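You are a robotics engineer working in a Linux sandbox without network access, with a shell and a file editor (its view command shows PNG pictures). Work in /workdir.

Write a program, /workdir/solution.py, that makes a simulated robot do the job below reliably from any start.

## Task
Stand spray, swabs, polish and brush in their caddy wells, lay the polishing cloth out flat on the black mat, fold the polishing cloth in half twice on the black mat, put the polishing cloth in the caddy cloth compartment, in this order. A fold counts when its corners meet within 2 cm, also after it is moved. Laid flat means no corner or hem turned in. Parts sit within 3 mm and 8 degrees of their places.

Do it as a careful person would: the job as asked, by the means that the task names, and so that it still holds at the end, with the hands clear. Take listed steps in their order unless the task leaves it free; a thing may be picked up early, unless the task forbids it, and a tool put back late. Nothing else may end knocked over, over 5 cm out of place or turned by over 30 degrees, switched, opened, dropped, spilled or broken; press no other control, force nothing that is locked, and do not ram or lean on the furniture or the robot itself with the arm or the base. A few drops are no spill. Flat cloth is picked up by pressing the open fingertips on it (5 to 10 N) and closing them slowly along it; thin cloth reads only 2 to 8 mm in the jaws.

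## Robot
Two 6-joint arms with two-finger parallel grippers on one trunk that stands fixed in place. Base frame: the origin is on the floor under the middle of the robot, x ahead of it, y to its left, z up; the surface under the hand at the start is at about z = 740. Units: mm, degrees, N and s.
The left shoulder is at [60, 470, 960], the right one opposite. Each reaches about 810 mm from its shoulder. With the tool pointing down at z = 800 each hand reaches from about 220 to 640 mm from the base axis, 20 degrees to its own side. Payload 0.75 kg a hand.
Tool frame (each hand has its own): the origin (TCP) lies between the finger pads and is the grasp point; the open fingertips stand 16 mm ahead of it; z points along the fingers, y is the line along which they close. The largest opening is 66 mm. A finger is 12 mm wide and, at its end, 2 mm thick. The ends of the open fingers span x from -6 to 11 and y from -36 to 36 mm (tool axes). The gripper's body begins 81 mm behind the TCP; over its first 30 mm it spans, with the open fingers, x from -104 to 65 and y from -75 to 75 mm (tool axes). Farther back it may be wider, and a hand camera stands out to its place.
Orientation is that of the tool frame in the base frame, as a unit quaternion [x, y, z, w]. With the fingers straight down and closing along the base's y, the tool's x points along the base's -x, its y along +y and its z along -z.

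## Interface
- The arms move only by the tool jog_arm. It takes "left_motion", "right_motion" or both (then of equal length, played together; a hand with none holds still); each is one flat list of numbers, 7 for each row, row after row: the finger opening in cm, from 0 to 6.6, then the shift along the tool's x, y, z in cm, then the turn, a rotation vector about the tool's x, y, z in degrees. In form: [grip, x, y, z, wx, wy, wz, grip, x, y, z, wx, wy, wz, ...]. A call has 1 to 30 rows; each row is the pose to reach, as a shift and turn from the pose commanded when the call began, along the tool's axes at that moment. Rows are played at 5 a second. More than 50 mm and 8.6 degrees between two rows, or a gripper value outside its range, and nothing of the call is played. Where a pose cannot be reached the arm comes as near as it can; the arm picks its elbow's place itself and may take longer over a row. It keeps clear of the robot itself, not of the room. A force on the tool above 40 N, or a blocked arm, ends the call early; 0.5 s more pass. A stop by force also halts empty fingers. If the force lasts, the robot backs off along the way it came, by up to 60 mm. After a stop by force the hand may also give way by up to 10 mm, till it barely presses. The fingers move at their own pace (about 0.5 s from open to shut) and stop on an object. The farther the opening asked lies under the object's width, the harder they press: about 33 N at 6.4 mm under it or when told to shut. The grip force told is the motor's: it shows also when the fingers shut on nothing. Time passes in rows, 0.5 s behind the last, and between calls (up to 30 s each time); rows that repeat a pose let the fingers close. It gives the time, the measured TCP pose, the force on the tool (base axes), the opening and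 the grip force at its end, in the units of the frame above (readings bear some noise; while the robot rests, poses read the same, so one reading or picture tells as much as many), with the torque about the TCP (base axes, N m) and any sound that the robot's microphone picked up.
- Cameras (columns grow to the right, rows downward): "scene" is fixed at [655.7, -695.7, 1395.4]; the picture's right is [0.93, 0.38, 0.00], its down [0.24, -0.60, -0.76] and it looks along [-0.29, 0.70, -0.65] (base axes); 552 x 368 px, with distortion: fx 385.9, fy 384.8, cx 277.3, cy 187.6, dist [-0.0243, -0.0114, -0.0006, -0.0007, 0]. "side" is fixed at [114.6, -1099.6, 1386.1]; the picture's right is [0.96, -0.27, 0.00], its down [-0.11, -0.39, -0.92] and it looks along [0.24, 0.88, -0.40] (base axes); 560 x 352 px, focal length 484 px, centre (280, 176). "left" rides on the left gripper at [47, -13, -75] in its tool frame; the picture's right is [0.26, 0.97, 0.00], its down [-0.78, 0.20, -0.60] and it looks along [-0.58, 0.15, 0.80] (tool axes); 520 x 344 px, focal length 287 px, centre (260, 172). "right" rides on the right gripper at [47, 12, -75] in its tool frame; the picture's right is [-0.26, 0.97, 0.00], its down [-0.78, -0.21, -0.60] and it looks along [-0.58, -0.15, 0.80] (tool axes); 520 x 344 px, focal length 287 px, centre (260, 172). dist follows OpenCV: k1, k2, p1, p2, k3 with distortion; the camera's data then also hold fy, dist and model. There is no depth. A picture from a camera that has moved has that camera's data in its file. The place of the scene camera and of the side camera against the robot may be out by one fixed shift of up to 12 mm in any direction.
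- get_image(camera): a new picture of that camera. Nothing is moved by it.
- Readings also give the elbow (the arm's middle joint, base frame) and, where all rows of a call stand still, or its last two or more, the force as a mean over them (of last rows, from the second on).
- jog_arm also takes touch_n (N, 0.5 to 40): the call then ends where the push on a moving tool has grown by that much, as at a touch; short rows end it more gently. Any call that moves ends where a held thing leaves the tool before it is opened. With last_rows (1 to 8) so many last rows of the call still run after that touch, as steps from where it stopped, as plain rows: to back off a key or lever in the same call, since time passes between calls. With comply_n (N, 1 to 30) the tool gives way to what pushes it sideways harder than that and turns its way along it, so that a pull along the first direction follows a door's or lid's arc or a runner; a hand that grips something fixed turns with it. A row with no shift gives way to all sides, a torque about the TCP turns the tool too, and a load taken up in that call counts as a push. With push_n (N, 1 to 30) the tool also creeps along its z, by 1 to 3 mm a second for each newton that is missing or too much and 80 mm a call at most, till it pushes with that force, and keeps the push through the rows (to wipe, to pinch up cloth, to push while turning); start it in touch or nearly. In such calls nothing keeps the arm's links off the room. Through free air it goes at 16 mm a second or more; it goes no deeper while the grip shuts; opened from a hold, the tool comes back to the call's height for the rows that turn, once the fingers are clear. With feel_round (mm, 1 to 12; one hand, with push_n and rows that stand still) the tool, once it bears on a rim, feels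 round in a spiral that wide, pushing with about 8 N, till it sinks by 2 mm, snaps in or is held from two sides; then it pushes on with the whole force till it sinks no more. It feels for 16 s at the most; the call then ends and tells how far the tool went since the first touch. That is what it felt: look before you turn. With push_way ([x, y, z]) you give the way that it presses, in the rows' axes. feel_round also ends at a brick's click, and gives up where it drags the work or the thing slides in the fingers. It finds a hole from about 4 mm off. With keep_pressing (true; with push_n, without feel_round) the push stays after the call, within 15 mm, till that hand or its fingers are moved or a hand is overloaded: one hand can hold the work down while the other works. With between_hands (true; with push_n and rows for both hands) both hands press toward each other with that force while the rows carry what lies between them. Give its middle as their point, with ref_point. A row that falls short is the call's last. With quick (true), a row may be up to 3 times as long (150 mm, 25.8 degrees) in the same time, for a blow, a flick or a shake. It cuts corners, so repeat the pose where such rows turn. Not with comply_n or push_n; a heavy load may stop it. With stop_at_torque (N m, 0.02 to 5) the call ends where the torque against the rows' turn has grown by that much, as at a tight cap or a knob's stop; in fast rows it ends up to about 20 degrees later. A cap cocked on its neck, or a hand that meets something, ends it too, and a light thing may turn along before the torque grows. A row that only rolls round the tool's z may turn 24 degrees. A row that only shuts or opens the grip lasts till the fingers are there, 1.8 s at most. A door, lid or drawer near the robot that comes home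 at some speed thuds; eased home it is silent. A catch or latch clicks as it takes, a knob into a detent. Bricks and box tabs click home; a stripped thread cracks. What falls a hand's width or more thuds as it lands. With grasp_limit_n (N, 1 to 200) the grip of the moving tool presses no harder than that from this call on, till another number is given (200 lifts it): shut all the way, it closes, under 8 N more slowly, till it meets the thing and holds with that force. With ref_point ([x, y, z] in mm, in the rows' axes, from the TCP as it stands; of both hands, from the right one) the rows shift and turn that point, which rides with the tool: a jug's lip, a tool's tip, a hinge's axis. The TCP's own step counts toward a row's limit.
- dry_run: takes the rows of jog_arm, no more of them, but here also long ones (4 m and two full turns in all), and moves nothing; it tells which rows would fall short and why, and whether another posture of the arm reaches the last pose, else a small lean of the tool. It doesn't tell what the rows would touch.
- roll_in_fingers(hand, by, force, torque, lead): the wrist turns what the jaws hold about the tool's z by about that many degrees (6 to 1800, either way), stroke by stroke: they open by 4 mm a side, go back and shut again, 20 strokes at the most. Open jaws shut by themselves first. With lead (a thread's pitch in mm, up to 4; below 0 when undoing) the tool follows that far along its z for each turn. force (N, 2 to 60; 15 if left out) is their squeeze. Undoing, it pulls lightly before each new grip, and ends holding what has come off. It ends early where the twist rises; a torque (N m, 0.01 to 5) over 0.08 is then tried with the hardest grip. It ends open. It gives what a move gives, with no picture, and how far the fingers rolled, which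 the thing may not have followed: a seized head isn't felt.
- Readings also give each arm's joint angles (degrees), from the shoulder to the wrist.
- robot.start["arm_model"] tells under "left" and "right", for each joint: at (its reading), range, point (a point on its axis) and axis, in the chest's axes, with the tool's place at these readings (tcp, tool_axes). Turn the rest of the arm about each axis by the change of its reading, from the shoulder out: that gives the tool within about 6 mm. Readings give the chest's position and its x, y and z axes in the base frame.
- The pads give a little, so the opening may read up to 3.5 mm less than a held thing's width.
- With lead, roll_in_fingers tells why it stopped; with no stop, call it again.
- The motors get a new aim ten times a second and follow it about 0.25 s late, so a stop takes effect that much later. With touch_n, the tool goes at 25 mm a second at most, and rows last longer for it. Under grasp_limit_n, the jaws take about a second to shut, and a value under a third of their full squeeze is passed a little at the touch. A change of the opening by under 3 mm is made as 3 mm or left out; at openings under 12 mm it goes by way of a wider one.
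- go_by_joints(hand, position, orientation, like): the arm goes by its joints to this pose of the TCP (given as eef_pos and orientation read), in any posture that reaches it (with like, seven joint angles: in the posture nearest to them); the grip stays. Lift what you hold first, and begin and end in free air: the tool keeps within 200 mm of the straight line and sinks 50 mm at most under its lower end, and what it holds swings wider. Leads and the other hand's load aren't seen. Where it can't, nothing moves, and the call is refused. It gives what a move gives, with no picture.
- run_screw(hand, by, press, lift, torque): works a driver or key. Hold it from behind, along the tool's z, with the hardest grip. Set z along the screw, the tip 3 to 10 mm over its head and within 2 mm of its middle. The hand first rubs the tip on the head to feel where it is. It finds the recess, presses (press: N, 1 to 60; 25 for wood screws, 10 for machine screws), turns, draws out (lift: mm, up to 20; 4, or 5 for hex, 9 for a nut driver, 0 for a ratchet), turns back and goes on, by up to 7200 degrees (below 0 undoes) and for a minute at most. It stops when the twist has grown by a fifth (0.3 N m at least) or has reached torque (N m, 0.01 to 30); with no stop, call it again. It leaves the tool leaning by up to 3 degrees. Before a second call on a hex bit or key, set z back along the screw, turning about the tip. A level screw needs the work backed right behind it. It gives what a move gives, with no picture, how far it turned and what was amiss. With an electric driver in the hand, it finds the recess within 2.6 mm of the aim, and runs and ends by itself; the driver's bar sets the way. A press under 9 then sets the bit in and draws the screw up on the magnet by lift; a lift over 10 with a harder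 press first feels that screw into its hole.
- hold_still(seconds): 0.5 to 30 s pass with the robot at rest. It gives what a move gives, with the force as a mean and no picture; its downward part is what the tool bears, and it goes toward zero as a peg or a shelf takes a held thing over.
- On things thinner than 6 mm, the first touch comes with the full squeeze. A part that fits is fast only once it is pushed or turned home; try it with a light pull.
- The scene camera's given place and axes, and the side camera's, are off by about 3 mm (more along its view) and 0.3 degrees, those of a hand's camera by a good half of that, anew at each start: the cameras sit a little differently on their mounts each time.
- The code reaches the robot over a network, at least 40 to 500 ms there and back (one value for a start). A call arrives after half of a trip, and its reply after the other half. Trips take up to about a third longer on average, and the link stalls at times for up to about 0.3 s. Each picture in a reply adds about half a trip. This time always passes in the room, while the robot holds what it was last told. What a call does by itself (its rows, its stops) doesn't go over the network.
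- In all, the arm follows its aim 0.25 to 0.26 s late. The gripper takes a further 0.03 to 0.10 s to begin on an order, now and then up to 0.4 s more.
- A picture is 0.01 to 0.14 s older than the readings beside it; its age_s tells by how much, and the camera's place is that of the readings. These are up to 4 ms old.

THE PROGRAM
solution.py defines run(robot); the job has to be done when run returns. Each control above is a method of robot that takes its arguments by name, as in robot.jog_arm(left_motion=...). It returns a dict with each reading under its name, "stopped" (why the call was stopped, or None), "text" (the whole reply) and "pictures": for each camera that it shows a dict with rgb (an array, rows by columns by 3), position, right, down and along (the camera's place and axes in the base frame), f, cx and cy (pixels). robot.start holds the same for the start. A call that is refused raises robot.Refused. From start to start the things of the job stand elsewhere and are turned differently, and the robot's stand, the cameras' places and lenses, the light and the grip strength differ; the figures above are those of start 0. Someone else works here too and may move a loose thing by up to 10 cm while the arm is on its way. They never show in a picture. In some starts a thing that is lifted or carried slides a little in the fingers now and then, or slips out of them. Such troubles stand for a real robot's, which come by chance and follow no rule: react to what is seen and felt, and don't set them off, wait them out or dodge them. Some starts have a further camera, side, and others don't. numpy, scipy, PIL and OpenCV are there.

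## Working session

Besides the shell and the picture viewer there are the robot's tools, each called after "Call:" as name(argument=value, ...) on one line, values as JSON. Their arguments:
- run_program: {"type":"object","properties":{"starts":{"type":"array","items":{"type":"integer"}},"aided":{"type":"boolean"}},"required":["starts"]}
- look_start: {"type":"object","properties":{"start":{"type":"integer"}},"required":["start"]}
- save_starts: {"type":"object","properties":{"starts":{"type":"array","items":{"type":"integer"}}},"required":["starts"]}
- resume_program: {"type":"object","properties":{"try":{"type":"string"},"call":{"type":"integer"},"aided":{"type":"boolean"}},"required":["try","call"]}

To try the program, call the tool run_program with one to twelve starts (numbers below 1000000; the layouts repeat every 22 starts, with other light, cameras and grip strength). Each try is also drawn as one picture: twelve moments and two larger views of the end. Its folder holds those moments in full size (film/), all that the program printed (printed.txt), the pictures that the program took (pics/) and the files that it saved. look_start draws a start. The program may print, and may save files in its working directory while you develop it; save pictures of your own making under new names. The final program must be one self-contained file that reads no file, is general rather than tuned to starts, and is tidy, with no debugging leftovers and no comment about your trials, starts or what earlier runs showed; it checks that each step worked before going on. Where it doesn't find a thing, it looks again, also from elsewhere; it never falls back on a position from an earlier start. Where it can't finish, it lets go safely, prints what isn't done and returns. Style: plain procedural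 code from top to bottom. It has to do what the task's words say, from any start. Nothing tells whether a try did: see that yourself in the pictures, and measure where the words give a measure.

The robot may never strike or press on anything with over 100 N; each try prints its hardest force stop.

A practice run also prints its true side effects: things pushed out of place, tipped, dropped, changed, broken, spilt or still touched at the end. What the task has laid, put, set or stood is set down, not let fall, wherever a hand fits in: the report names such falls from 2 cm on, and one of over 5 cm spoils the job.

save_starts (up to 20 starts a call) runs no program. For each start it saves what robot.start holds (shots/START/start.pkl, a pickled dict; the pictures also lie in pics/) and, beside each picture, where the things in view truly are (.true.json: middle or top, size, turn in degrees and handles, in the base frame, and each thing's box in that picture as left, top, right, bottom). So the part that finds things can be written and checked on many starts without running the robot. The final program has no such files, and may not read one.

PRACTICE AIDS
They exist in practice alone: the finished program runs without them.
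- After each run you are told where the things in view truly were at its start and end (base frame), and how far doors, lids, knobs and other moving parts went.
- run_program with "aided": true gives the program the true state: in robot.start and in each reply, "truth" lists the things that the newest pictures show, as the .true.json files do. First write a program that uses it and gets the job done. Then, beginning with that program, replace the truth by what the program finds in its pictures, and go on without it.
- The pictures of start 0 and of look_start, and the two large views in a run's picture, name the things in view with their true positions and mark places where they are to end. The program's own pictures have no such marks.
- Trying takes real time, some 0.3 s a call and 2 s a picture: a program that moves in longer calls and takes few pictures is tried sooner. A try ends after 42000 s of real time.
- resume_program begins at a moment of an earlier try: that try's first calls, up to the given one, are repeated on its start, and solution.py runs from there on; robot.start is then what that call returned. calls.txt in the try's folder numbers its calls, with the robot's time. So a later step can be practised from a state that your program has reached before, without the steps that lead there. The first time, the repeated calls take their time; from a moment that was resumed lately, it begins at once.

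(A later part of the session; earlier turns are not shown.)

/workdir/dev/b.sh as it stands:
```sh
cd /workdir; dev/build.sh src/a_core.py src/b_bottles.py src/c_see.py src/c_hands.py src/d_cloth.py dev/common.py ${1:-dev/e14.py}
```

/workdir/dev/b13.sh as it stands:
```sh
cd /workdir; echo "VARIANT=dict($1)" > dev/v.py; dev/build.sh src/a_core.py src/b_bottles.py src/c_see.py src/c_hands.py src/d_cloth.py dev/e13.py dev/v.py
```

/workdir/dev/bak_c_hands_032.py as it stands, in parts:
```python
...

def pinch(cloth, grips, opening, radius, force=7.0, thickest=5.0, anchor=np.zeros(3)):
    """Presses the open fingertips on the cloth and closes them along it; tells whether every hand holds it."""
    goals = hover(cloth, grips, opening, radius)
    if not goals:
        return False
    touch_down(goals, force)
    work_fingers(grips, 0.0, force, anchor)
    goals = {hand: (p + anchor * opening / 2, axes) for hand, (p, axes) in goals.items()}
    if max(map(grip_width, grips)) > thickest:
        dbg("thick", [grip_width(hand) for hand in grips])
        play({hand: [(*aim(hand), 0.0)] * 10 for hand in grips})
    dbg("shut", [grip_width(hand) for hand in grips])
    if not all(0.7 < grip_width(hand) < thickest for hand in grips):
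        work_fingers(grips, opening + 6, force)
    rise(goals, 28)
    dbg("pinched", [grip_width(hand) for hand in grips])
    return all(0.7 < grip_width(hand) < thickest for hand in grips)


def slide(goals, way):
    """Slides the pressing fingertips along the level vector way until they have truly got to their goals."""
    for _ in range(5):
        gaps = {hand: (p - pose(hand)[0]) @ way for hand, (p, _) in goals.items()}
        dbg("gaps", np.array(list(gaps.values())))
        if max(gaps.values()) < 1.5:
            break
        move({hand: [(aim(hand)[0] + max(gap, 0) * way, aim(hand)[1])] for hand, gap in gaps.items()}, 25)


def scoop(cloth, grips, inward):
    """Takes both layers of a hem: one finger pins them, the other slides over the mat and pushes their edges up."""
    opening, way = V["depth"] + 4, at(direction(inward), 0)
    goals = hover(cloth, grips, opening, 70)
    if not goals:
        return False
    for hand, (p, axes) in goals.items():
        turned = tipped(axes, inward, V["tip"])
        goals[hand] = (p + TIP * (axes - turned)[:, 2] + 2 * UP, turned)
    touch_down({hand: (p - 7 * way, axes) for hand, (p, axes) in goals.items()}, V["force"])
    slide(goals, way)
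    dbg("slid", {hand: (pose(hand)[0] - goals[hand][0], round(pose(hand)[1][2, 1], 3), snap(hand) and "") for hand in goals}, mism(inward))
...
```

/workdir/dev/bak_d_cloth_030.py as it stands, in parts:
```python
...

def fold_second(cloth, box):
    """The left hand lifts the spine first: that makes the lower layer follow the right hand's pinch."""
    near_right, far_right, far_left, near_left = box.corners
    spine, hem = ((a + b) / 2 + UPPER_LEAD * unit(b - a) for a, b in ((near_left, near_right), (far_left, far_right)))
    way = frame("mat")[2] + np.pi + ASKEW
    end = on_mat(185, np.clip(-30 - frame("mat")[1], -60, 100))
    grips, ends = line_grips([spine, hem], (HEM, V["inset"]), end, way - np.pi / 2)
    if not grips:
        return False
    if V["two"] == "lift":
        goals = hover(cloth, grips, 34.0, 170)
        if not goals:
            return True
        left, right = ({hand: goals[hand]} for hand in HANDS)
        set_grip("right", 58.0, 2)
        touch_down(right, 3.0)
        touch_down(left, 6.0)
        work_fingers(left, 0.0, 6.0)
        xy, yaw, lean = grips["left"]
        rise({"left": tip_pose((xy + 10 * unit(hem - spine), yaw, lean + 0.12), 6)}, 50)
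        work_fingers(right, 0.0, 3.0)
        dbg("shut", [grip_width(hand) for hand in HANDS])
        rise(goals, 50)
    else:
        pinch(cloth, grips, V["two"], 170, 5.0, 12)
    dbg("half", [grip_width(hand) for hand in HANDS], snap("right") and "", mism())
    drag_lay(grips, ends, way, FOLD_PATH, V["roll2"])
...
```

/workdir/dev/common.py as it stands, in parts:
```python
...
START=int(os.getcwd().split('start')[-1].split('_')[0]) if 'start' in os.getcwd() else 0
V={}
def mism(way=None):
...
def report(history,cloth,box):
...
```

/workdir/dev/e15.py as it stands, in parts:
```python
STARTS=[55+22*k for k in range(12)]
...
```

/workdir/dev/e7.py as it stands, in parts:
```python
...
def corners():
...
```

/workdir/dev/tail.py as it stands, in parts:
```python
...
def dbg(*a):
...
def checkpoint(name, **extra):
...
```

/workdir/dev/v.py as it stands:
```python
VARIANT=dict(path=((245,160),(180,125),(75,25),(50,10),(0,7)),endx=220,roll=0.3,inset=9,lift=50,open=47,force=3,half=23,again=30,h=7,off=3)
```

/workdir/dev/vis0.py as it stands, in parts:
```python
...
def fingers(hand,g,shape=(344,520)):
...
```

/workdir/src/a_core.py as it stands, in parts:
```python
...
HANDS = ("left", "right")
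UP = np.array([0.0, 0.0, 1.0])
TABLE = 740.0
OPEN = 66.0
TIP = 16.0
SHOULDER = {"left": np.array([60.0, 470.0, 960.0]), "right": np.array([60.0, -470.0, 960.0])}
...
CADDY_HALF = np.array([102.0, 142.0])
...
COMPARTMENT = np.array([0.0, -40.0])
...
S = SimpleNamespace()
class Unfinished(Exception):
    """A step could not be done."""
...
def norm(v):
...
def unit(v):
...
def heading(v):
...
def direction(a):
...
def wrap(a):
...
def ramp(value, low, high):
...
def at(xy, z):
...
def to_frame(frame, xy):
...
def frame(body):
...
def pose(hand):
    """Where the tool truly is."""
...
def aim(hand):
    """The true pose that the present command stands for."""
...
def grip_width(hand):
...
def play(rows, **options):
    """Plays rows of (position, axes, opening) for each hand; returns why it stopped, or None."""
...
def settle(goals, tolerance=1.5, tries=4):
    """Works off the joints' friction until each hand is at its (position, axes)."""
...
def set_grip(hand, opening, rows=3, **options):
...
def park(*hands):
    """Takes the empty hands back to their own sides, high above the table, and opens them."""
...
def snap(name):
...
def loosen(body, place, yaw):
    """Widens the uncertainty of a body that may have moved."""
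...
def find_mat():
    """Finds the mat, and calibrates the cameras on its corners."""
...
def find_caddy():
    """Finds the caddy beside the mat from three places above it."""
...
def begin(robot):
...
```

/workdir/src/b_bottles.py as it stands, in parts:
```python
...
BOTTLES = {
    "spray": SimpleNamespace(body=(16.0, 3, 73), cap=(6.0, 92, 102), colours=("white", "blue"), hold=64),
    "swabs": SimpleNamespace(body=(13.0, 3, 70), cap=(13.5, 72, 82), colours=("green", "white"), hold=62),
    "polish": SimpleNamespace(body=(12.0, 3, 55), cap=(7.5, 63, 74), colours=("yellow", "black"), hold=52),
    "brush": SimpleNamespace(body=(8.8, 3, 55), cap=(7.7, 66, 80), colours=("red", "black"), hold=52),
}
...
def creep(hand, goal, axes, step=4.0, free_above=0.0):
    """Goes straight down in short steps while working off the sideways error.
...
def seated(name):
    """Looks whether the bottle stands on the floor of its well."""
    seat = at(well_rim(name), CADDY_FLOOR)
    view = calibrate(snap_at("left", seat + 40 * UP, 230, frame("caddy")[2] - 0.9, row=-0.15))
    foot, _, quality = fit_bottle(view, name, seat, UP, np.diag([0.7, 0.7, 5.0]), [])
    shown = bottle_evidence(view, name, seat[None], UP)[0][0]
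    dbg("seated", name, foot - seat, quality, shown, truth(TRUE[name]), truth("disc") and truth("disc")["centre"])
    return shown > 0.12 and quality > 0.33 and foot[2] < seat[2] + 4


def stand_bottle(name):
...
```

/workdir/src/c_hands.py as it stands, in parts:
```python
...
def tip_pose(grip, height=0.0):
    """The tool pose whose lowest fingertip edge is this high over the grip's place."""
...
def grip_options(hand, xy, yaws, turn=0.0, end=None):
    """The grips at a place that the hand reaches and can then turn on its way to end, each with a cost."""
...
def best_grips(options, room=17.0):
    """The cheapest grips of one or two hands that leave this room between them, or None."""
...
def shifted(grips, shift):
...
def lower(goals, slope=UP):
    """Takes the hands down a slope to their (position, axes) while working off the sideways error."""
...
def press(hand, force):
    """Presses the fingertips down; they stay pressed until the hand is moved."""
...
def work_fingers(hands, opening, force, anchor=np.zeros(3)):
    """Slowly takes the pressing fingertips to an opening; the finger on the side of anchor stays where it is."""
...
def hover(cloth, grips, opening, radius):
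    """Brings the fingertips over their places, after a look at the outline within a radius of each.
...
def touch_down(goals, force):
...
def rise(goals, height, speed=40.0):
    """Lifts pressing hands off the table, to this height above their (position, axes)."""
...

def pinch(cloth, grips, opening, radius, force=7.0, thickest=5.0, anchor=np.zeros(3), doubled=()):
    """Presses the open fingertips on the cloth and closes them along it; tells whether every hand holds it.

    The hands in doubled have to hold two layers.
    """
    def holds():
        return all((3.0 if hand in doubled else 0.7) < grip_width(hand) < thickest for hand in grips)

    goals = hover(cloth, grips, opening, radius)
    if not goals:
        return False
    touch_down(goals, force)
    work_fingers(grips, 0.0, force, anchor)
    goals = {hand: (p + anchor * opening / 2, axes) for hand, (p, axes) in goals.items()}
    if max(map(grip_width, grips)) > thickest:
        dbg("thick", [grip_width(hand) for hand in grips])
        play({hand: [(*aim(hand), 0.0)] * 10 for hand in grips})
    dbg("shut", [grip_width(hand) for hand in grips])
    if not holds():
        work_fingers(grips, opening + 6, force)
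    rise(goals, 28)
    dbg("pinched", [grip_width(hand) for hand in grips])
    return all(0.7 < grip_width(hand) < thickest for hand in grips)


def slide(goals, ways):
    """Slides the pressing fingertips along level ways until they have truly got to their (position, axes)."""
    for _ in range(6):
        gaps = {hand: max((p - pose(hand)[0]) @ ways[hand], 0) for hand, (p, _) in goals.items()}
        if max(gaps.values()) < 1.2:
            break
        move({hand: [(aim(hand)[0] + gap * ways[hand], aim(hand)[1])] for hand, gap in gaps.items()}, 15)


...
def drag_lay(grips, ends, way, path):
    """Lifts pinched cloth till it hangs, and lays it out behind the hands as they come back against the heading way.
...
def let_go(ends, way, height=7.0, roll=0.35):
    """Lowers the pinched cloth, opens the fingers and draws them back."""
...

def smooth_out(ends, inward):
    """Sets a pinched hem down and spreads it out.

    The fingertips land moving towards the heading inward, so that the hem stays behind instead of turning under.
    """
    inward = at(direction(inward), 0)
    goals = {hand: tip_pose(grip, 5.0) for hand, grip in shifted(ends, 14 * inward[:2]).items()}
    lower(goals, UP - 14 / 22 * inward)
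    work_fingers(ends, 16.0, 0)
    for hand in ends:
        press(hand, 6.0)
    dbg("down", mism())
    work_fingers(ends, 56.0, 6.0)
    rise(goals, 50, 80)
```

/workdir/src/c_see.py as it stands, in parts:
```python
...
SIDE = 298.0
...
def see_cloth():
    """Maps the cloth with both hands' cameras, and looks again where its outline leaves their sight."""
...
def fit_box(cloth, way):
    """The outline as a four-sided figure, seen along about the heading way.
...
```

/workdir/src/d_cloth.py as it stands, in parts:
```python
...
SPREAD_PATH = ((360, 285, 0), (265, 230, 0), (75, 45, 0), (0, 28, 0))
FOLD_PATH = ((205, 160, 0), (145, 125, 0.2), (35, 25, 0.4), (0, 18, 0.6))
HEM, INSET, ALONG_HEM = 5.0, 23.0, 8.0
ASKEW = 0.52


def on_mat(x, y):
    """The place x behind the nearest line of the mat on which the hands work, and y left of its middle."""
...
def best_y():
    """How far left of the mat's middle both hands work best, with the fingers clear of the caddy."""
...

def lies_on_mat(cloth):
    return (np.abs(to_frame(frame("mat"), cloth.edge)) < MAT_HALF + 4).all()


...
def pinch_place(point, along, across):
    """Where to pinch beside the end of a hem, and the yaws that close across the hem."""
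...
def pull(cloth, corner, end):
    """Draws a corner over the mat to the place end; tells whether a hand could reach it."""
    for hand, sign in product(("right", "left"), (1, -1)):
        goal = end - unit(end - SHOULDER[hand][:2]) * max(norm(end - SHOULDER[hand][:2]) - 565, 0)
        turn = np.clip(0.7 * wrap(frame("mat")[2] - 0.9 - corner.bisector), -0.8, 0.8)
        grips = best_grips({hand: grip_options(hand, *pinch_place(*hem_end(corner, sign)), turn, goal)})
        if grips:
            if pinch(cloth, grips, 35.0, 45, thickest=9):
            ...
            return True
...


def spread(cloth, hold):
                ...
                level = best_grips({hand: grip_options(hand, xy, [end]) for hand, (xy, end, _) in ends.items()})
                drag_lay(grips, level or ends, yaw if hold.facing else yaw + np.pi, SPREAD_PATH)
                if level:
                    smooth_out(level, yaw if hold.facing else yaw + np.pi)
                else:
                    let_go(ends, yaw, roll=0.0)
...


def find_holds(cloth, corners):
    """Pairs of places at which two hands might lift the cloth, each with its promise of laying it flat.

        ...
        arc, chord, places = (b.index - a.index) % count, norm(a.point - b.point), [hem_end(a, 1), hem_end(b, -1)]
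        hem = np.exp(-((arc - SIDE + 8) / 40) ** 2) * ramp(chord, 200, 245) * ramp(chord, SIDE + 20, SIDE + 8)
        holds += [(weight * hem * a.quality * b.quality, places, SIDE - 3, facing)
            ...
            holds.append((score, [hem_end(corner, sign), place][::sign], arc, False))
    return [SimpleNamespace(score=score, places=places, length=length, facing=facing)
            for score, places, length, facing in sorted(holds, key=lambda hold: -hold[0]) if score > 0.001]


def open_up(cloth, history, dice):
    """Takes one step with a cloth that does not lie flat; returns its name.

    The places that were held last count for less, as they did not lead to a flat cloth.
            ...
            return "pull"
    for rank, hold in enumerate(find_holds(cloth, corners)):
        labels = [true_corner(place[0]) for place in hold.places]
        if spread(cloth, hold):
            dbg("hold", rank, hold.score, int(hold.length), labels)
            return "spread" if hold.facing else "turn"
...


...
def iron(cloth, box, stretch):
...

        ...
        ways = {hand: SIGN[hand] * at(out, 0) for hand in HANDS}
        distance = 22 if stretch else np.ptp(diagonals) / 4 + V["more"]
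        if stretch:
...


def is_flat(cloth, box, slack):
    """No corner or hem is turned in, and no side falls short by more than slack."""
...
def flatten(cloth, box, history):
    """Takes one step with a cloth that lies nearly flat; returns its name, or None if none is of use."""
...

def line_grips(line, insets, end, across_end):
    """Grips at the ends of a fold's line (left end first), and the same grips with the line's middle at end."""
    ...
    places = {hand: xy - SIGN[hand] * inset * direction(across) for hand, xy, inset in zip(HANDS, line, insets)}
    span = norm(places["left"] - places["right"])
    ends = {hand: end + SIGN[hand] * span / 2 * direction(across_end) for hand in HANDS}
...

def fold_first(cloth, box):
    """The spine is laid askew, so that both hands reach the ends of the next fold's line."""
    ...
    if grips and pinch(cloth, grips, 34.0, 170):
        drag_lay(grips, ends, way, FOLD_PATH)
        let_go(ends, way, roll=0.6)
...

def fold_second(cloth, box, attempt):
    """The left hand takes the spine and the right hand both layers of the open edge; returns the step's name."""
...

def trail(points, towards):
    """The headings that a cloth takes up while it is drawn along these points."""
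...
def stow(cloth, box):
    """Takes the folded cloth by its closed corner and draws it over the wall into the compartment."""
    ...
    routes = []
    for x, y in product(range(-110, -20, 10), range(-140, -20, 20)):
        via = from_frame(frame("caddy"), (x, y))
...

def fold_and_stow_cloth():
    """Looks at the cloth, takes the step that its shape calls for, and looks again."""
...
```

```bash
cd /workdir && for f in a_core b_bottles c_hands c_see d_cloth; do cp src/$f.py dev/bak_${f}_034.py; done && python - <<'E'
import re
def sub(path, old, new):
    s=open(path).read(); assert s.count(old)==1,(path,old,s.count(old)); open(path,'w').write(s.replace(old,new))
sub('src/b_bottles.py','return shown > 0.12 and quality > 0.33 and foot[2] < seat[2] + 4','return quality > (0.33 if shown > 0.12 else 0.6) and foot[2] < seat[2] + 4')
H='src/c_hands.py'
s=open(H).read()
a=s.index('def pinch('); b=s.index('def slide(')
s=s[:a]+'''def pinch(cloth, grips, opening, radius, force=7.0, thickest=5.0, anchor=np.zeros(3)):
    """Presses the open fingertips on the cloth and closes them along it; tells whether every hand holds it."""
    def holds():
        return all(0.7 < grip_width(hand) < thickest for hand in grips)

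    goals = hover(cloth, grips, opening, radius)
    if not goals:
        return False
    touch_down(goals, force)
    work_fingers(grips, 0.0, force, anchor)
    goals = {hand: (p + anchor * opening / 2, axes) for hand, (p, axes) in goals.items()}
    if max(map(grip_width, grips)) > thickest:
        dbg("thick", [grip_width(hand) for hand in grips])
        play({hand: [(*aim(hand), 0.0)] * 10 for hand in grips})
    dbg("shut", [grip_width(hand) for hand in grips])
    if not holds():
        work_fingers(grips, opening + 6, force)
    rise(goals, 28)
    return holds()


def pinch_both_layers(cloth, grips):
    """The left hand lifts a spine into a ridge, and the right hand shuts round the ridge's open end.

    It does so just above the mat, as pressing would hold the lower layer back. Tells whether both hands hold.
    """
    goals = hover(cloth, grips, V["left"], 170)
    if not goals:
        return False
    set_grip("right", V["right"], 2)
    (spine, axes), (hem, _) = goals.values()
    left, right = {"left": goals["left"]}, {"right": (hem - 2 * UP, goals["right"][1])}
    touch_down(left, 6.0)
    work_fingers(left, 0.0, 6.0)
    rise({"left": (spine + (V["lift"] ** 2 / 300 + 3) * at(unit(hem - spine), 0), axes)}, V["lift"])
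    dbg("TRY tent", grip_width("left"), snap("right") and "", mism())
    lower(right)
    settle(right, 1.0)
    dbg("air", pose("right")[0] - right["right"][0], snap("right") and "")
    work_fingers(right, 0.0, 0)
    dbg("shut", [grip_width(hand) for hand in HANDS], snap("right") and "", mism())
    held = 0.7 < grip_width("left") < 6 and 2.9 < grip_width("right") < 6
    if not held:
        touch_down(left, 4.0)
        press("right", 4.0)
        work_fingers(HANDS, 62.0, 5.0)
    rise(goals, 28)
    return held


'''+s[b:]
a=s.index('def smooth_out(')
s=s[:a]+'''def smooth_out(ends, inward, flap=0.0):
    """Sets a pinched hem down and spreads it out; flap is how much more than the hem hangs from the fingers.

    The fingertips land moving towards the heading inward, so that the hem stays behind instead of turning under.
    """
    sweep = (14 + 1.1 * flap) * at(direction(inward), 0)
    goals = {hand: tip_pose(grip, 5.0) for hand, grip in shifted(ends, sweep[:2]).items()}
    lower(goals, UP - sweep / (22 + flap))
    work_fingers(ends, 16.0, 0)
    for hand in ends:
        press(hand, 6.0)
    dbg("down", mism())
    work_fingers(ends, 56.0, 6.0)
    rise(goals, 50, 80)
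'''
open(H,'w').write(s)
D='src/d_cloth.py'
sub(D,'''FOLD_PATH = ((205, 160, 0), (145, 125, 0.2), (35, 25, 0.4), (0, 18, 0.6))
''','''HALF_PATH = ((205, 160, 0), (145, 125, 0.2), (35, 25, 0.4), (0, 18, 0.6))
QUARTER_PATH = ((190, 155, 0.7), (145, 115, 0.7), (90, 68, 0.7), (35, 25, 0.5), (0, 18, 0.5))
''')
sub(D,'way, FOLD_PATH)','way, HALF_PATH)')
sub(D,'''                drag_lay(grips, level or ends, yaw if hold.facing else yaw + np.pi, SPREAD_PATH)
                if level:
                    smooth_out(level, yaw if hold.facing else yaw + np.pi)
''','''                way = yaw if hold.facing else yaw + np.pi
                drag_lay(grips, level or ends, way, [(distance, height + hold.flap * (distance < 100), roll)
                                                     for distance, height, roll in SPREAD_PATH])
                if level:
                    smooth_out(level, way, hold.flap)
''')
sub(D,'''    return [SimpleNamespace(score=score, places=places, length=length, facing=facing)
''','''    return [SimpleNamespace(score=score, places=places, length=length, facing=facing, flap=25 * (facing and score < 0.5))
''')
sub(D,'''def open_up(cloth, history, dice):
    """Takes one step with a cloth that does not lie flat; returns its name.
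''','''def side_hold(box, side, facing, flap=0.0):
    """A hold this far inside the ends of the outline's near (0) or far (2) side."""
    first, last = box.corners[side - 1], box.corners[side]
    along = heading(last - first)
    inward = flap * direction(along + np.pi / 2)
    places = [(first + inward, along, along + np.pi / 2), (last + inward, along + np.pi, along + np.pi / 2)]
    return SimpleNamespace(score=9, places=places, length=min(norm(last - first), SIDE) - 3, facing=facing, flap=flap)


def open_up(cloth, known_holds, history, dice):
    """Takes one step with a cloth that does not lie flat; returns its name.
''')
sub(D,'enumerate(find_holds(cloth, corners))','enumerate(known_holds + find_holds(cloth, corners))')
sub(D,'int(hold.length), labels)','int(hold.length), int(hold.flap), labels)')
sub(D,'V["more"]','1.5')
s=open(D).read()
a=s.index('def fold_second('); b=s.index('def trail(')
s=s[:a]+'''def fold_second(cloth, box):
    """The left hand takes the spine and the right hand both layers of the open edge; returns the step's name."""
    near_right, far_right, far_left, near_left = box.corners
    spine, hem = (near_left + near_right) / 2, (far_left + far_right) / 2 + unit(far_left - far_right)
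    end = on_mat(max(150, 400 - on_mat(0, 0)[0]), np.clip(-45 - frame("mat")[1], -60, 80))
    grips, ends = line_grips([spine, hem], (HEM, 11.0), end, BACKWARDS - np.pi / 2, V["wide"])
    if not grips:
        return None
    if not pinch_both_layers(cloth, grips):
        return "miss"
    dbg("half", [grip_width(hand) for hand in HANDS], snap("left") and "", mism())
    drag_lay(grips, ends, BACKWARDS, QUARTER_PATH)
    snap("left"); snap("right")
    let_go(ends, BACKWARDS, roll=0.5)
    S.held = [grip[0] for grip in ends.values()]
    return "fold2"


'''+s[b:]
a=s.index('def fold_and_stow_cloth(')
s=s[:a]+'''def is_half(cloth, box):
    return 0.44 < cloth.share < 0.56 and box.depth < 158 and 280 < box.width < 318


def is_quarter(cloth, box):
    return 0.235 < cloth.share < 0.29 and max(box.depth, box.width) < 166 and box.dents.max() < 16


def in_compartment(cloth):
    return (np.abs(to_frame(frame("caddy"), cloth.edge) - COMPARTMENT) < CADDY_HALF[0] + 4).all()


def fold_and_stow_cloth():
    """Looks at the cloth, takes the step that its shape calls for, and looks again."""
    folds, history, dice, S.held = 0, [], np.random.default_rng(0), []
    for _ in range(V["steps"]):
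        park(*HANDS)
        loosen("caddy", 3, 0.02)
        cloth = see_cloth()
        if not cloth:
            raise Unfinished("the cloth was not found")
        folds = min(folds, 0 if cloth.share > 0.7 else 1 if cloth.share > 0.4 else 2)
        box = fit_box(cloth, (frame("mat")[2], frame("mat")[2] - ASKEW, BACKWARDS)[folds])
        report(history, cloth, box); checkpoint(str(len(history)), history=history, folds=folds)
        if folds == 2 and in_compartment(cloth):
            return
        if step := flatten(cloth, box, history):
            folds = 0
        elif is_flat(cloth, box, 19) and fold_first(cloth, box):
            folds, step = 1, "fold1"
        elif folds and is_half(cloth, box) and (step := fold_second(cloth, box)):
            folds = 2
        elif folds == 2 and is_quarter(cloth, box) and history.count("fold2") > V["redo"] and stow(cloth, box):
            step = "stow"
        else:
            holds = [side_hold(box, 2, folds == 2 and V["facing"])] if folds else []
            if history[-1:] == ["draw"] and cloth.share > 0.85 and box.width > SIDE - 10:
                holds = [side_hold(box, 0, True, np.clip(2 * (SIDE - box.sides[::2].min()) - 15, 20, 60))]
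            folds, step = 0, open_up(cloth, holds, history, dice)
        history.append(step)
    raise Unfinished("the cloth is not folded and stowed")
'''
open(D,'w').write(s)
sub(D,'ASKEW = 0.52\n','ASKEW, BACKWARDS = 0.52, 3.17\n')
sub(D,'def line_grips(line, insets, end, across_end):','def line_grips(line, insets, end, across_end, stretch=0.0):')
sub(D,'span = norm(places["left"] - places["right"])','span = norm(places["left"] - places["right"]) + stretch')
sub(D,'product(range(-110, -20, 10), range(-140, -20, 20))','product(range(-150, -20, 10), range(-160, -20, 20))')
open('src/z_main.py','w').write('''

# ---------------------------------------------------------------- the job

def set_down():
    """Lowers whatever a hand still holds till it bears on something, and lets go of it."""
    for hand in HANDS:
        if S.opening[hand] < 1 and grip_width(hand) > 0.7:
            creep(hand, at(pose(hand)[0], TABLE + TIP + 8), aim(hand)[1], 6, free_above=np.inf)
            set_grip(hand, min(grip_width(hand) + 22, OPEN))


def run(robot):
    begin(robot); variant(STARTS.index(START))
    try:
        park(*HANDS)
        find_mat()
        find_caddy()
        for name in BOTTLES:
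            stand_bottle(name)
        fold_and_stow_cloth()
    except (Unfinished, robot.Refused) as reason:
        set_down()
        undone = [name for name in BOTTLES if name not in S.filled] + ["polishing cloth"]
        print(f"Not done: {', '.join(undone)} ({reason})")
    park(*HANDS)
''')
open('dev/v.py','w').write('''STARTS=[27,36,41,42,43,44,46,48,52,53,56,60]
def variant(k):
    V.update(steps=17,redo=int(k>4),facing=k in (6,9),left=60.0,right=[45.0,52.0][k%2],lift=[22,14][k//2%2],wide=[4,10,7][k//4])
    dbg('variant',{k:V[k] for k in ('redo','facing','right','lift','wide')})
''')
open('dev/b.sh','w').write('cd /workdir; dev/build.sh src/a_core.py src/b_bottles.py src/c_see.py src/c_hands.py src/d_cloth.py src/z_main.py dev/common.py ${1:-dev/v.py}\n')
E
sh dev/b.sh && python dev/t_mock.py 27 44 46 53 2>&1 | cut -c1-200 | head -70
```

```text
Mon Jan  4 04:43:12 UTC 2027
== 27
   pull
   laid 360 {'left': (array([309.,  30.]), array([-67.,   0.])), 'right': (array([ 457., -206.]), array([133.,   0.]))}
   laid 360 {'left': (array([538.,  97.]), array([-93.,  16.])), 'right': (array([ 529., -186.]), array([87.,  0.]))}
   draw raw_flat 49.91 {'left': (([-14. , 134.2]), ([ 60.3, -15.6])), 'right': (([ -14. , -134.2]), ([ 38.1, -18.8]))}
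   laid 205 {'left': (array([422., 117.]), array([-92.,   0.])), 'right': (array([ 411., -170.]), array([88.,  0.]))}
  call 165 ['hands close 16'] [1733, 1702, 1626, 1275, 1229, 1193, 232, 208]
  call 166 ['hands close 14'] [1733, 1702, 1626, 1275, 1229, 1193, 232, 208]
  call 167 ['hands close 12'] [1733, 1702, 1626, 1275, 1229, 1193, 232, 208]
  call 170 ['hands close 14', 'hands close 18'] [1733, 1702, 1626, 1277, 1237, 232, 208]
   laid 190 {'left': (array([327., -12.]), array([-31.,  24.])), 'right': (array([441., -82.]), array([-31.,   0.]))}
   stow True  route [ -31.4 -296.8  -50.   -40.    63.    29. ] [ 3.6 43.   9. ]
   t 358 calls 226 cpu 5
== 44
   pull
   laid 360 {'left': (array([309.,  30.]), array([-64.,   0.])), 'right': (array([ 457., -205.]), array([134.,   0.]))}
   draw raw_flat 65.78 {'left': (([-30. , 134.2]), ([66. , -2.6])), 'right': (([ -14. , -134.2]), ([65.4, -4.2]))}
   laid 205 {'left': (array([446.,  84.]), array([-93.,   0.])), 'right': (array([ 430., -202.]), array([87.,  0.]))}
  call 129 ['hands close 16'] [1733, 1702, 1626, 1275, 1229, 1193, 232, 208]
  call 130 ['hands close 14'] [1733, 1702, 1626, 1275, 1229, 1193, 232, 208]
  call 131 ['hands close 12'] [1733, 1702, 1626, 1275, 1229, 1193, 232, 208]
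  call 134 ['hands close 14', 'hands close 18'] [1733, 1702, 1626, 1277, 1237, 232, 208]
   laid 190 {'left': (array([345., -43.]), array([-32.,  24.])), 'right': (array([ 458., -115.]), array([-32.,   0.]))}
  call 177 ['hands close -18', 'hands close -24', 'hands close -28'] [1733, 1710, 1496, 1433, 1318, 1304, 232, 208]
  call 178 ['hands close -28', 'hands close -32', 'hands close -36'] [1733, 1710, 1496, 1433, 1322, 1304, 232, 208]
  call 180 ['hands close -32', 'hands close -34', 'hands close -36'] [1733, 1710, 1496, 1433, 1322, 1304, 232, 208]
  call 181 ['hands close -20', 'hands close -22', 'hands close -24'] [1733, 1710, 1496, 1433, 1322, 1304, 232, 208]
   laid 360 {'left': (array([294.,  21.]), array([-89.,  32.])), 'right': (array([282., -97.]), array([1., 0.]))}
  call 182 ['hands close -14'] [1733, 1710, 1496, 1438, 1331, 1193, 232, 208]
  call 187 ['hands close -10', 'hands close -2', 'hands close -6'] [1733, 1710, 1496, 1438, 1334, 232, 208]
  call 188 ['hands close 10', 'hands close 2', 'hands close 6'] [1733, 1688, 275, 232, 208]
   laid 205 {'left': (array([415.,  89.]), array([-84.,   0.])), 'right': (array([ 442., -196.]), array([96.,  0.]))}
   laid 190 {'left': (array([345., -43.]), array([-32.,  24.])), 'right': (array([ 458., -115.]), array([-32.,   0.]))}
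   stow True  route [ -84.8 -262.2  -70.   -40.    63.    29. ] [ 4.7 34.7  0.4]
   t 549 calls 352 cpu 9
== 46
   pull
   laid 360 {'left': (array([310.,  30.]), array([-66.,   0.])), 'right': (array([ 457., -206.]), array([133.,   0.]))}
   draw raw_flat 65.70 {'left': (([-94. , 134.1]), ([65.7, -5.9])), 'right': (([ -14. , -134.1]), ([64.9, -7.8]))}
   laid 205 {'left': (array([471.,  39.]), array([-96.,   8.])), 'right': (array([ 441., -246.]), array([84.,  0.]))}
  call 135 ['hands close 16'] [1733, 1702, 1626, 1275, 1229, 1193, 232, 208]
  call 136 ['hands close 14'] [1733, 1702, 1626, 1275, 1229, 1193, 232, 208]
  call 137 ['hands close 12'] [1733, 1702, 1626, 1275, 1229, 1193, 232, 208]
  call 140 ['hands close 14', 'hands close 18'] [1733, 1702, 1626, 1277, 1237, 232, 208]
   laid 190 {'left': (array([354., -82.]), array([-36.,  24.])), 'right': (array([ 463., -160.]), array([-36.,   0.]))}
  call 184 ['left d600.0 q[-60  40   0   0  60  40]', 'left d620.0 q[-60  40   0 -20  60  40]', 'left d640.0 q[-60  40   0 -20  60  40]'] [1733, 1710, 1496, 1433, 1322, 1304, 232, 208]
  call 185 ['left d600.0 q[-60  60   0 -20  40  40]', 'left d620.0 q[-60  60   0 -20  40  60]', 'left d660.0 q[-60  60   0 -20  60  60]'] [1733, 1710, 1496, 1433, 1322, 1304, 232, 208]
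   laid 360 {'left': (array([317.,  24.]), array([-88.,  24.])), 'right': (array([ 322., -108.]), array([92., 28.]))}
   laid 205 {'left': (array([479.,  33.]), array([-96.,  12.])), 'right': (array([ 448., -252.]), array([84.,  0.]))}
   laid 190 {'left': (array([354., -82.]), array([-36.,  24.])), 'right': (array([ 463., -160.]), array([-36.,   0.]))}
   stow True  route [ -87.1 -215.8  -60.   -40.    63.    29. ] [ 7.7 28.9  0.4]
   t 474 calls 302 cpu 7
== 53
   pull
   laid 360 {'left': (array([309.,  30.]), array([-65.,   0.])), 'right': (array([ 457., -206.]), array([132.,   0.]))}
   draw raw_flat 65.79 {'left': (([-46. , 134.2]), ([65.5, -2.8])), 'right': (([ -14. , -134.2]), ([65.8, -4.4]))}
   laid 205 {'left': (array([441.,  60.]), array([-93.,   0.])), 'right': (array([ 426., -226.]), array([87.,  0.]))}
  call 135 ['hands close 16'] [1733, 1702, 1626, 1275, 1229, 1193, 232, 208]
  call 136 ['hands close 14'] [1733, 1702, 1626, 1275, 1229, 1193, 232, 208]
  call 137 ['hands close 12'] [1733, 1702, 1626, 1275, 1229, 1193, 232, 208]
  call 140 ['hands close 14', 'hands close 18'] [1733, 1702, 1626, 1277, 1237, 232, 208]
   laid 190 {'left': (array([345., -67.]), array([-32.,  24.])), 'right': (array([ 458., -139.]), array([-32.,   0.]))}
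   laid 360 {'left': (array([290.,  21.]), array([-88.,  24.])), 'right': (array([ 294., -112.]), array([92., 28.]))}
   laid 205 {'left': (array([448.,  55.]), array([-93.,   0.])), 'right': (array([ 433., -231.]), array([87.,  0.]))}
   laid 190 {'left': (array([345., -67.]), array([-32.,  24.])), 'right': (array([ 458., -139.]), array([-32.,   0.]))}
   stow True  route [ -83.4 -238.1  -60.   -40.    63.    29. ] [ 4.4 30.9  1.2]
   t 565 calls 361 cpu 9
```

```bash
cd /workdir && python - <<'E'
def sub(path, old, new):
    s=open(path).read(); assert s.count(old)==1,(path,old,s.count(old)); open(path,'w').write(s.replace(old,new))
D='src/d_cloth.py'
sub(D,'ramp(chord, 200, 245)','ramp(chord, 130, 245) ** 2')
sub(D,'''def trail(''','''def unfold(cloth, box):
    """Lifts the top layer of a badly folded quarter by its hem and lays the cloth out away from the robot."""
    _, spine, loose, _ = box.corners
    line = np.array([spine, loose]) - INSET * direction(box.yaw)
    end = on_mat(max(275, 530 - on_mat(0, 0)[0]), np.clip(-30 - frame("mat")[1], -50, 0))
    grips, ends = line_grips(line, (ALONG_HEM, 11.0), end, BACKWARDS - np.pi / 2)
    if grips and pinch(cloth, grips, 35.0, 100, 5.0, 9):
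        drag_lay(grips, ends, BACKWARDS, SPREAD_PATH)
        let_go(ends, BACKWARDS, roll=0.0)
        S.held = [ends["left"][0]]
    return bool(grips)


def trail(''')
sub(D,'''        else:
            holds = [side_hold(box, 2, folds == 2 and V["facing"])] if folds else []
''','''        elif folds == 2 and unfold(cloth, box):
            folds, step = 0, "unfold"
        else:
            holds = [side_hold(box, 2, False)] if folds == 1 else []
''')
sub(D,'elif folds and is_half(cloth, box) and (step','elif folds and is_half(cloth, box) and history.count("fold1") > V["redo1"] and (step')
open('dev/v.py','w').write('''STARTS=[27,36,41,42,43,44,46,48,52,53,56,60]
def variant(k):
    V.update(steps=16,redo=int(k>4 and k not in (6,9)),redo1=int(k in (6,9)),left=60.0,right=[45.0,52.0][k%2],lift=[22,14][k//2%2],wide=[4,10,7][k//4])
    dbg('variant',{k:V[k] for k in ('redo','redo1','right','lift','wide')})
''')
E
sh dev/b.sh && python dev/t_mock.py 44 46 48 52 2>&1 | grep -v "1229, 1193\|1277, 1237" | cut -c1-200 | head -70
```

```text
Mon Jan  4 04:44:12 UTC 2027
== 44
   pull
   laid 360 {'left': (array([309.,  30.]), array([-64.,   0.])), 'right': (array([ 457., -205.]), array([134.,   0.]))}
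   draw raw_flat 65.78 {'left': (([-30. , 134.2]), ([66. , -2.6])), 'right': (([ -14. , -134.2]), ([65.4, -4.2]))}
   laid 205 {'left': (array([446.,  84.]), array([-93.,   0.])), 'right': (array([ 430., -202.]), array([87.,  0.]))}
   laid 190 {'left': (array([345., -43.]), array([-32.,  24.])), 'right': (array([ 458., -115.]), array([-32.,   0.]))}
  call 177 ['hands close -18', 'hands close -20', 'hands close -4'] [1748, 1719, 1643, 1318, 1304, 232, 208]
  call 181 ['hands close -12', 'hands close -16', 'hands close -18'] [1748, 1719, 1643, 1322, 1304, 232, 208]
   laid 360 {'left': (array([294.,  22.]), array([-89.,  28.])), 'right': (array([ 297., -109.]), array([91., 28.]))}
  call 182 ['hands close -10'] [1748, 1719, 1644, 1331, 1193, 232, 208]
  call 187 ['hands close -2', 'hands close -6', 'hands close 0'] [1748, 1719, 1644, 1334, 232, 208]
  call 188 ['hands close 10'] [1748, 1701, 275, 232, 208]
   draw raw_flat 73.79 {'left': (([-14. , 133.8]), ([85.1,  7.9])), 'right': (([ -14. , -133.8]), ([63.3,  5.8]))}
   laid 205 {'left': (array([446.,  84.]), array([-93.,   0.])), 'right': (array([ 431., -202.]), array([87.,  0.]))}
   laid 190 {'left': (array([345., -43.]), array([-32.,  24.])), 'right': (array([ 458., -115.]), array([-32.,   0.]))}
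   stow True  route [ -84.8 -262.2  -70.   -40.    63.    29. ] [ 4.7 34.7  0.4]
   t 488 calls 312 cpu 8
== 46
   pull
   laid 360 {'left': (array([310.,  30.]), array([-66.,   0.])), 'right': (array([ 457., -206.]), array([133.,   0.]))}
   draw raw_flat 65.70 {'left': (([-94. , 134.1]), ([65.7, -5.9])), 'right': (([ -14. , -134.1]), ([64.9, -7.8]))}
   laid 205 {'left': (array([471.,  39.]), array([-96.,   8.])), 'right': (array([ 441., -246.]), array([84.,  0.]))}
   laid 360 {'left': (array([450.,  22.]), array([-127.,   16.])), 'right': (array([ 286., -207.]), array([53.,  0.]))}
   draw raw_flat 65.70 {'left': (([-94. , 134.1]), ([65.7, -5.9])), 'right': (([ -14. , -134.1]), ([64.9, -7.8]))}
   laid 205 {'left': (array([471.,  39.]), array([-96.,   8.])), 'right': (array([ 441., -246.]), array([84.,  0.]))}
   laid 190 {'left': (array([354., -82.]), array([-36.,  24.])), 'right': (array([ 463., -160.]), array([-36.,   0.]))}
   stow True  route [ -87.1 -215.8  -60.   -40.    63.    29. ] [ 7.7 28.9  0.4]
   t 461 calls 291 cpu 8
== 48
   pull
   laid 360 {'left': (array([309.,  30.]), array([-66.,   0.])), 'right': (array([ 457., -206.]), array([133.,   0.]))}
   draw raw_flat 65.68 {'left': (([-14. , 134.4]), ([65.3,  8.6])), 'right': (([ -14. , -134.4]), ([65.1,  7.3]))}
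   laid 205 {'left': (array([425., 140.]), array([-83.,   0.])), 'right': (array([ 460., -145.]), array([97.,  0.]))}
   laid 190 {'left': (array([342., -16.]), array([-22.,  24.])), 'right': (array([466., -67.]), array([-22.,   0.]))}
  call 177 ['hands close -18', 'hands close -20', 'hands close -4'] [1748, 1719, 1643, 1318, 1304, 232, 208]
  call 181 ['hands close -12', 'hands close -16', 'hands close -18'] [1748, 1719, 1643, 1322, 1304, 232, 208]
   laid 360 {'left': (array([304.,  10.]), array([-89.,  28.])), 'right': (array([ 307., -119.]), array([91., 28.]))}
  call 187 ['hands close -2', 'hands close -6', 'hands close -8'] [1748, 1719, 1644, 1334, 232, 208]
  call 188 ['hands close 16', 'hands close 8'] [1748, 1701, 275, 232, 208]
   draw raw_flat 74.68 {'left': (([-14., 134.]), ([62.7,  1.6])), 'right': (([ -14., -134.]), ([87.3,  1.5]))}
   laid 205 {'left': (array([426., 140.]), array([-83.,   0.])), 'right': (array([ 461., -144.]), array([97.,  0.]))}
   laid 190 {'left': (array([342., -16.]), array([-22.,  24.])), 'right': (array([466., -67.]), array([-22.,   0.]))}
   stow True  route [ -74.8 -323.8  -70.   -40.    63.    29. ] [-5.6 38.7  2. ]
   t 487 calls 312 cpu 8
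== 52
   pull
   laid 360 {'left': (array([310.,  30.]), array([-66.,   0.])), 'right': (array([ 457., -206.]), array([133.,   0.]))}
   draw raw_flat 65.98 {'left': (([-14. , 134.3]), ([65.9, -2.9])), 'right': (([ -14. , -134.3]), ([65.8, -4.2]))}
   laid 205 {'left': (array([458., 159.]), array([-93.,   0.])), 'right': (array([ 442., -127.]), array([87.,  0.]))}
   laid 190 {'left': (array([346.,  20.]), array([-32.,  24.])), 'right': (array([459., -51.]), array([-32.,   0.]))}
  call 182 ['hands close -18', 'hands close -20', 'hands close -4'] [1748, 1719, 1643, 1318, 1304, 232, 208]
   laid 360 {'left': (array([302.,  22.]), array([-88.,  28.])), 'right': (array([ 305., -108.]), array([92., 28.]))}
  call 192 ['hands close -12', 'hands close -14', 'hands close -6'] [1748, 1719, 1644, 1334, 232, 208]
  call 193 ['hands close 12', 'hands close 4'] [1748, 1701, 275, 232, 208]
   draw raw_flat 74.90 {'left': (([-14. , 134.1]), ([85.7,  1.5])), 'right': (([ -14. , -134.1]), ([64.3, -0.1]))}
   laid 205 {'left': (array([458., 159.]), array([-93.,   0.])), 'right': (array([ 443., -127.]), array([87.,  0.]))}
   laid 190 {'left': (array([346.,  20.]), array([-32.,  24.])), 'right': (array([459., -51.]), array([-32.,   0.]))}
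   stow True  route [ -83.9 -337.2  -80.   -40.    63.    29. ] [ 4.4 40.6  0.4]
   t 510 calls 323 cpu 9
```

```bash
cd /workdir && python - <<'E'
D='src/d_cloth.py'
s=open(D).read()
a=s.index('def unfold('); b=s.index('def trail(')
s=s[:a]+'''def unfold(cloth, box):
    """Hangs a badly folded quarter up by its top corner and lays it out across the mat."""
    if V["by"] == "corner":
        place, across = pinch_place(box.corners[2], box.yaw + np.pi, box.yaw - np.pi / 2), box.yaw - np.pi / 2
    else:
        place, across = pinch_place(box.corners[1], box.yaw + np.pi / 2, box.yaw + np.pi), box.yaw + np.pi
    way = frame("mat")[2] + 2.35
    end, turn = on_mat(300, best_y() - 140), wrap(way - np.pi / 4 - across)
    grips = best_grips({"right": grip_options("right", *place, turn, end)})
    if grips and pinch(cloth, grips, 35.0, 100, 5.0, 9):
        ends = {"right": (end, grips["right"][1] + turn, 0.0)}
        drag_lay(grips, ends, way, ((400, 395, 0), (340, 340, 0), (45, 45, 0), (0, 28, 0)))
        smooth_out(ends, way)
        S.held = []
    return bool(grips)


'''+s[b:]
open(D,'w').write(s)
open('dev/v.py','w').write('''STARTS=[27,36,41,42,43,44,46,48,52,53,56,60]
def variant(k):
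    V.update(steps=16,redo=int(k>4 and k not in (6,9)),redo1=int(k in (6,9)),by='spine' if k in (7,10) else 'corner',left=60.0,right=[45.0,52.0][k%2],lift=[22,14][k//2%2],wide=[4,10,7][k//4])
    dbg('variant',{k:V[k] for k in ('redo','redo1','by','right','lift','wide')})
''')
E
sh dev/b.sh && python dev/t_mock.py 44 56 48 52 60 2>&1 | grep -v "1229, 1193\|1277, 1237\|laid 205\|draw\|pull" | cut -c1-200 | head -70
```

```text
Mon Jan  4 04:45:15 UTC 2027
== 44
   laid 360 {'left': (array([309.,  30.]), array([-64.,   0.])), 'right': (array([ 457., -205.]), array([134.,   0.]))}
   laid 190 {'left': (array([345., -43.]), array([-32.,  24.])), 'right': (array([ 458., -115.]), array([-32.,   0.]))}
   laid 400 {'right': (array([282., -97.]), array([2., 0.]))}
   laid 190 {'left': (array([345., -43.]), array([-32.,  24.])), 'right': (array([ 458., -115.]), array([-32.,   0.]))}
   stow True  route [ -84.8 -262.2  -70.   -40.    63.    29. ] [ 4.7 34.7  0.4]
   t 491 calls 313 cpu 8
== 56
   laid 360 {'left': (array([310.,  30.]), array([-66.,   0.])), 'right': (array([ 457., -206.]), array([131.,   0.]))}
   laid 190 {'left': (array([344., -82.]), array([-37.,  24.])), 'right': (array([ 452., -162.]), array([-37.,   0.]))}
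  call 176 ['hands close 16', 'hands close 18'] [1752, 1729, 1496, 1433, 1317, 1304, 232, 208]
   laid 360 {'left': (array([293.,  27.]), array([-87.,  16.])), 'right': (array([415., -88.]), array([182.,   0.]))}
   laid 190 {'left': (array([344., -82.]), array([-37.,  24.])), 'right': (array([ 452., -162.]), array([-37.,   0.]))}
   stow True  route [ -87.9 -215.5  -60.   -40.    63.    29. ] [ 8.8 29.   0.4]
   t 559 calls 359 cpu 9
== 48
   laid 360 {'left': (array([309.,  30.]), array([-66.,   0.])), 'right': (array([ 457., -206.]), array([133.,   0.]))}
   laid 190 {'left': (array([342., -16.]), array([-22.,  24.])), 'right': (array([466., -67.]), array([-22.,   0.]))}
  call 176 ['hands close -12', 'hands close -14', 'hands close -6'] [1752, 1729, 1496, 1433, 1317, 1304, 232, 208]
  call 177 ['hands close -6', 'hands close 16', 'hands close 2'] [1752, 1729, 1496, 1433, 1318, 1304, 232, 208]
   laid 360 {'left': (array([422.,  -2.]), array([-180.,   -8.])), 'right': (array([ 307., -123.]), array([93., 16.]))}
   laid 190 {'left': (array([342., -16.]), array([-22.,  24.])), 'right': (array([466., -67.]), array([-22.,   0.]))}
   stow True  route [ -74.8 -323.8  -70.   -40.    63.    29. ] [-5.6 38.7  2. ]
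   t 562 calls 359 cpu 9
== 52
   laid 360 {'left': (array([310.,  30.]), array([-66.,   0.])), 'right': (array([ 457., -206.]), array([133.,   0.]))}
   laid 190 {'left': (array([346.,  20.]), array([-32.,  24.])), 'right': (array([459., -51.]), array([-32.,   0.]))}
   laid 400 {'right': (array([290., -97.]), array([2., 0.]))}
   laid 190 {'left': (array([346.,  20.]), array([-32.,  24.])), 'right': (array([459., -51.]), array([-32.,   0.]))}
   stow True  route [ -83.9 -337.2  -80.   -40.    63.    29. ] [ 4.4 40.6  0.4]
   t 513 calls 323 cpu 9
== 60
   laid 360 {'left': (array([310.,  30.]), array([-64.,   0.])), 'right': (array([ 457., -206.]), array([132.,   0.]))}
   laid 190 {'left': (array([357., -30.]), array([-27.,  24.])), 'right': (array([477., -89.]), array([-27.,   0.]))}
   laid 400 {'right': (array([ 305., -104.]), array([2., 0.]))}
  call 181 ['right d580.0 q[ 20  60  20 -20  60  20]', 'right d600.0 q[ 20  60   0 -20  80  20]', 'right d600.0 q[20 60  0  0 80 20]'] [1752, 1723, 1648, 1344, 1193, 232, 208]
  call 189 ['right d600.0 q[20 60  0  0 80 20]', 'right d600.0 q[20 60 20  0 80 20]'] [1752, 1705, 275, 232, 208]
   laid 190 {'left': (array([357., -30.]), array([-27.,  24.])), 'right': (array([477., -89.]), array([-27.,   0.]))}
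   stow True  route [ -78.9 -288.   -70.   -40.    63.    29. ] [-1.2 36.6  1.1]
   t 489 calls 311 cpu 8
```

```bash
cd /workdir && python - <<'E'
def sub(path, old, new):
    s=open(path).read(); assert s.count(old)==1,(path,old,s.count(old)); open(path,'w').write(s.replace(old,new))
D='src/d_cloth.py'
sub(D,'end, turn = on_mat(300, best_y() - 140), wrap(way - np.pi / 4 - across)','end, turn = within_reach("right", on_mat(300, best_y() - 150)), 0.0')
sub(D,'goal = end - unit(end - SHOULDER[hand][:2]) * max(norm(end - SHOULDER[hand][:2]) - 565, 0)','goal = within_reach(hand, end)')
sub(D,'def lies_on_mat(','''def within_reach(hand, xy):
    outward = xy - SHOULDER[hand][:2]
    return xy - unit(outward) * max(norm(outward) - 565, 0)


def lies_on_mat(''')
E
sh dev/b.sh && python dev/t_mock.py 56 48 60 36 2>&1 | grep -v "1229, 1193\|1277, 1237\|laid 205\|draw\|pull" | cut -c1-200 | head -70
```

```text
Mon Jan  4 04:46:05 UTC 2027
== 56
   laid 360 {'left': (array([310.,  30.]), array([-66.,   0.])), 'right': (array([ 457., -206.]), array([131.,   0.]))}
   laid 190 {'left': (array([344., -82.]), array([-37.,  24.])), 'right': (array([ 452., -162.]), array([-37.,   0.]))}
   laid 400 {'right': (array([294.,  26.]), array([91.,  0.]))}
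   laid 190 {'left': (array([344., -82.]), array([-37.,  24.])), 'right': (array([ 452., -162.]), array([-37.,   0.]))}
   stow True  route [ -87.9 -215.5  -60.   -40.    63.    29. ] [ 8.8 29.   0.4]
   t 491 calls 314 cpu 8
== 48
   laid 360 {'left': (array([309.,  30.]), array([-66.,   0.])), 'right': (array([ 457., -206.]), array([133.,   0.]))}
   laid 190 {'left': (array([342., -16.]), array([-22.,  24.])), 'right': (array([466., -67.]), array([-22.,   0.]))}
   laid 400 {'right': (array([304.,  10.]), array([91.,  0.]))}
   laid 190 {'left': (array([342., -16.]), array([-22.,  24.])), 'right': (array([466., -67.]), array([-22.,   0.]))}
   stow True  route [ -74.8 -323.8  -70.   -40.    63.    29. ] [-5.6 38.7  2. ]
   t 494 calls 314 cpu 8
== 60
   laid 360 {'left': (array([310.,  30.]), array([-64.,   0.])), 'right': (array([ 457., -206.]), array([132.,   0.]))}
   laid 190 {'left': (array([357., -30.]), array([-27.,  24.])), 'right': (array([477., -89.]), array([-27.,   0.]))}
   laid 400 {'right': (array([ 305., -104.]), array([2., 0.]))}
   laid 190 {'left': (array([357., -30.]), array([-27.,  24.])), 'right': (array([477., -89.]), array([-27.,   0.]))}
   stow True  route [ -78.9 -288.   -70.   -40.    63.    29. ] [-1.2 36.6  1.1]
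   t 489 calls 313 cpu 8
== 36
   laid 360 {'left': (array([309.,  30.]), array([-65.,   0.])), 'right': (array([ 457., -205.]), array([132.,   0.]))}
   laid 190 {'left': (array([345., -76.]), array([-32.,  24.])), 'right': (array([ 458., -148.]), array([-32.,   0.]))}
   stow True  route [ -83.9 -228.4  -60.   -40.    63.    29. ] [ 4.6 30.   0.8]
   t 307 calls 196 cpu 5
```

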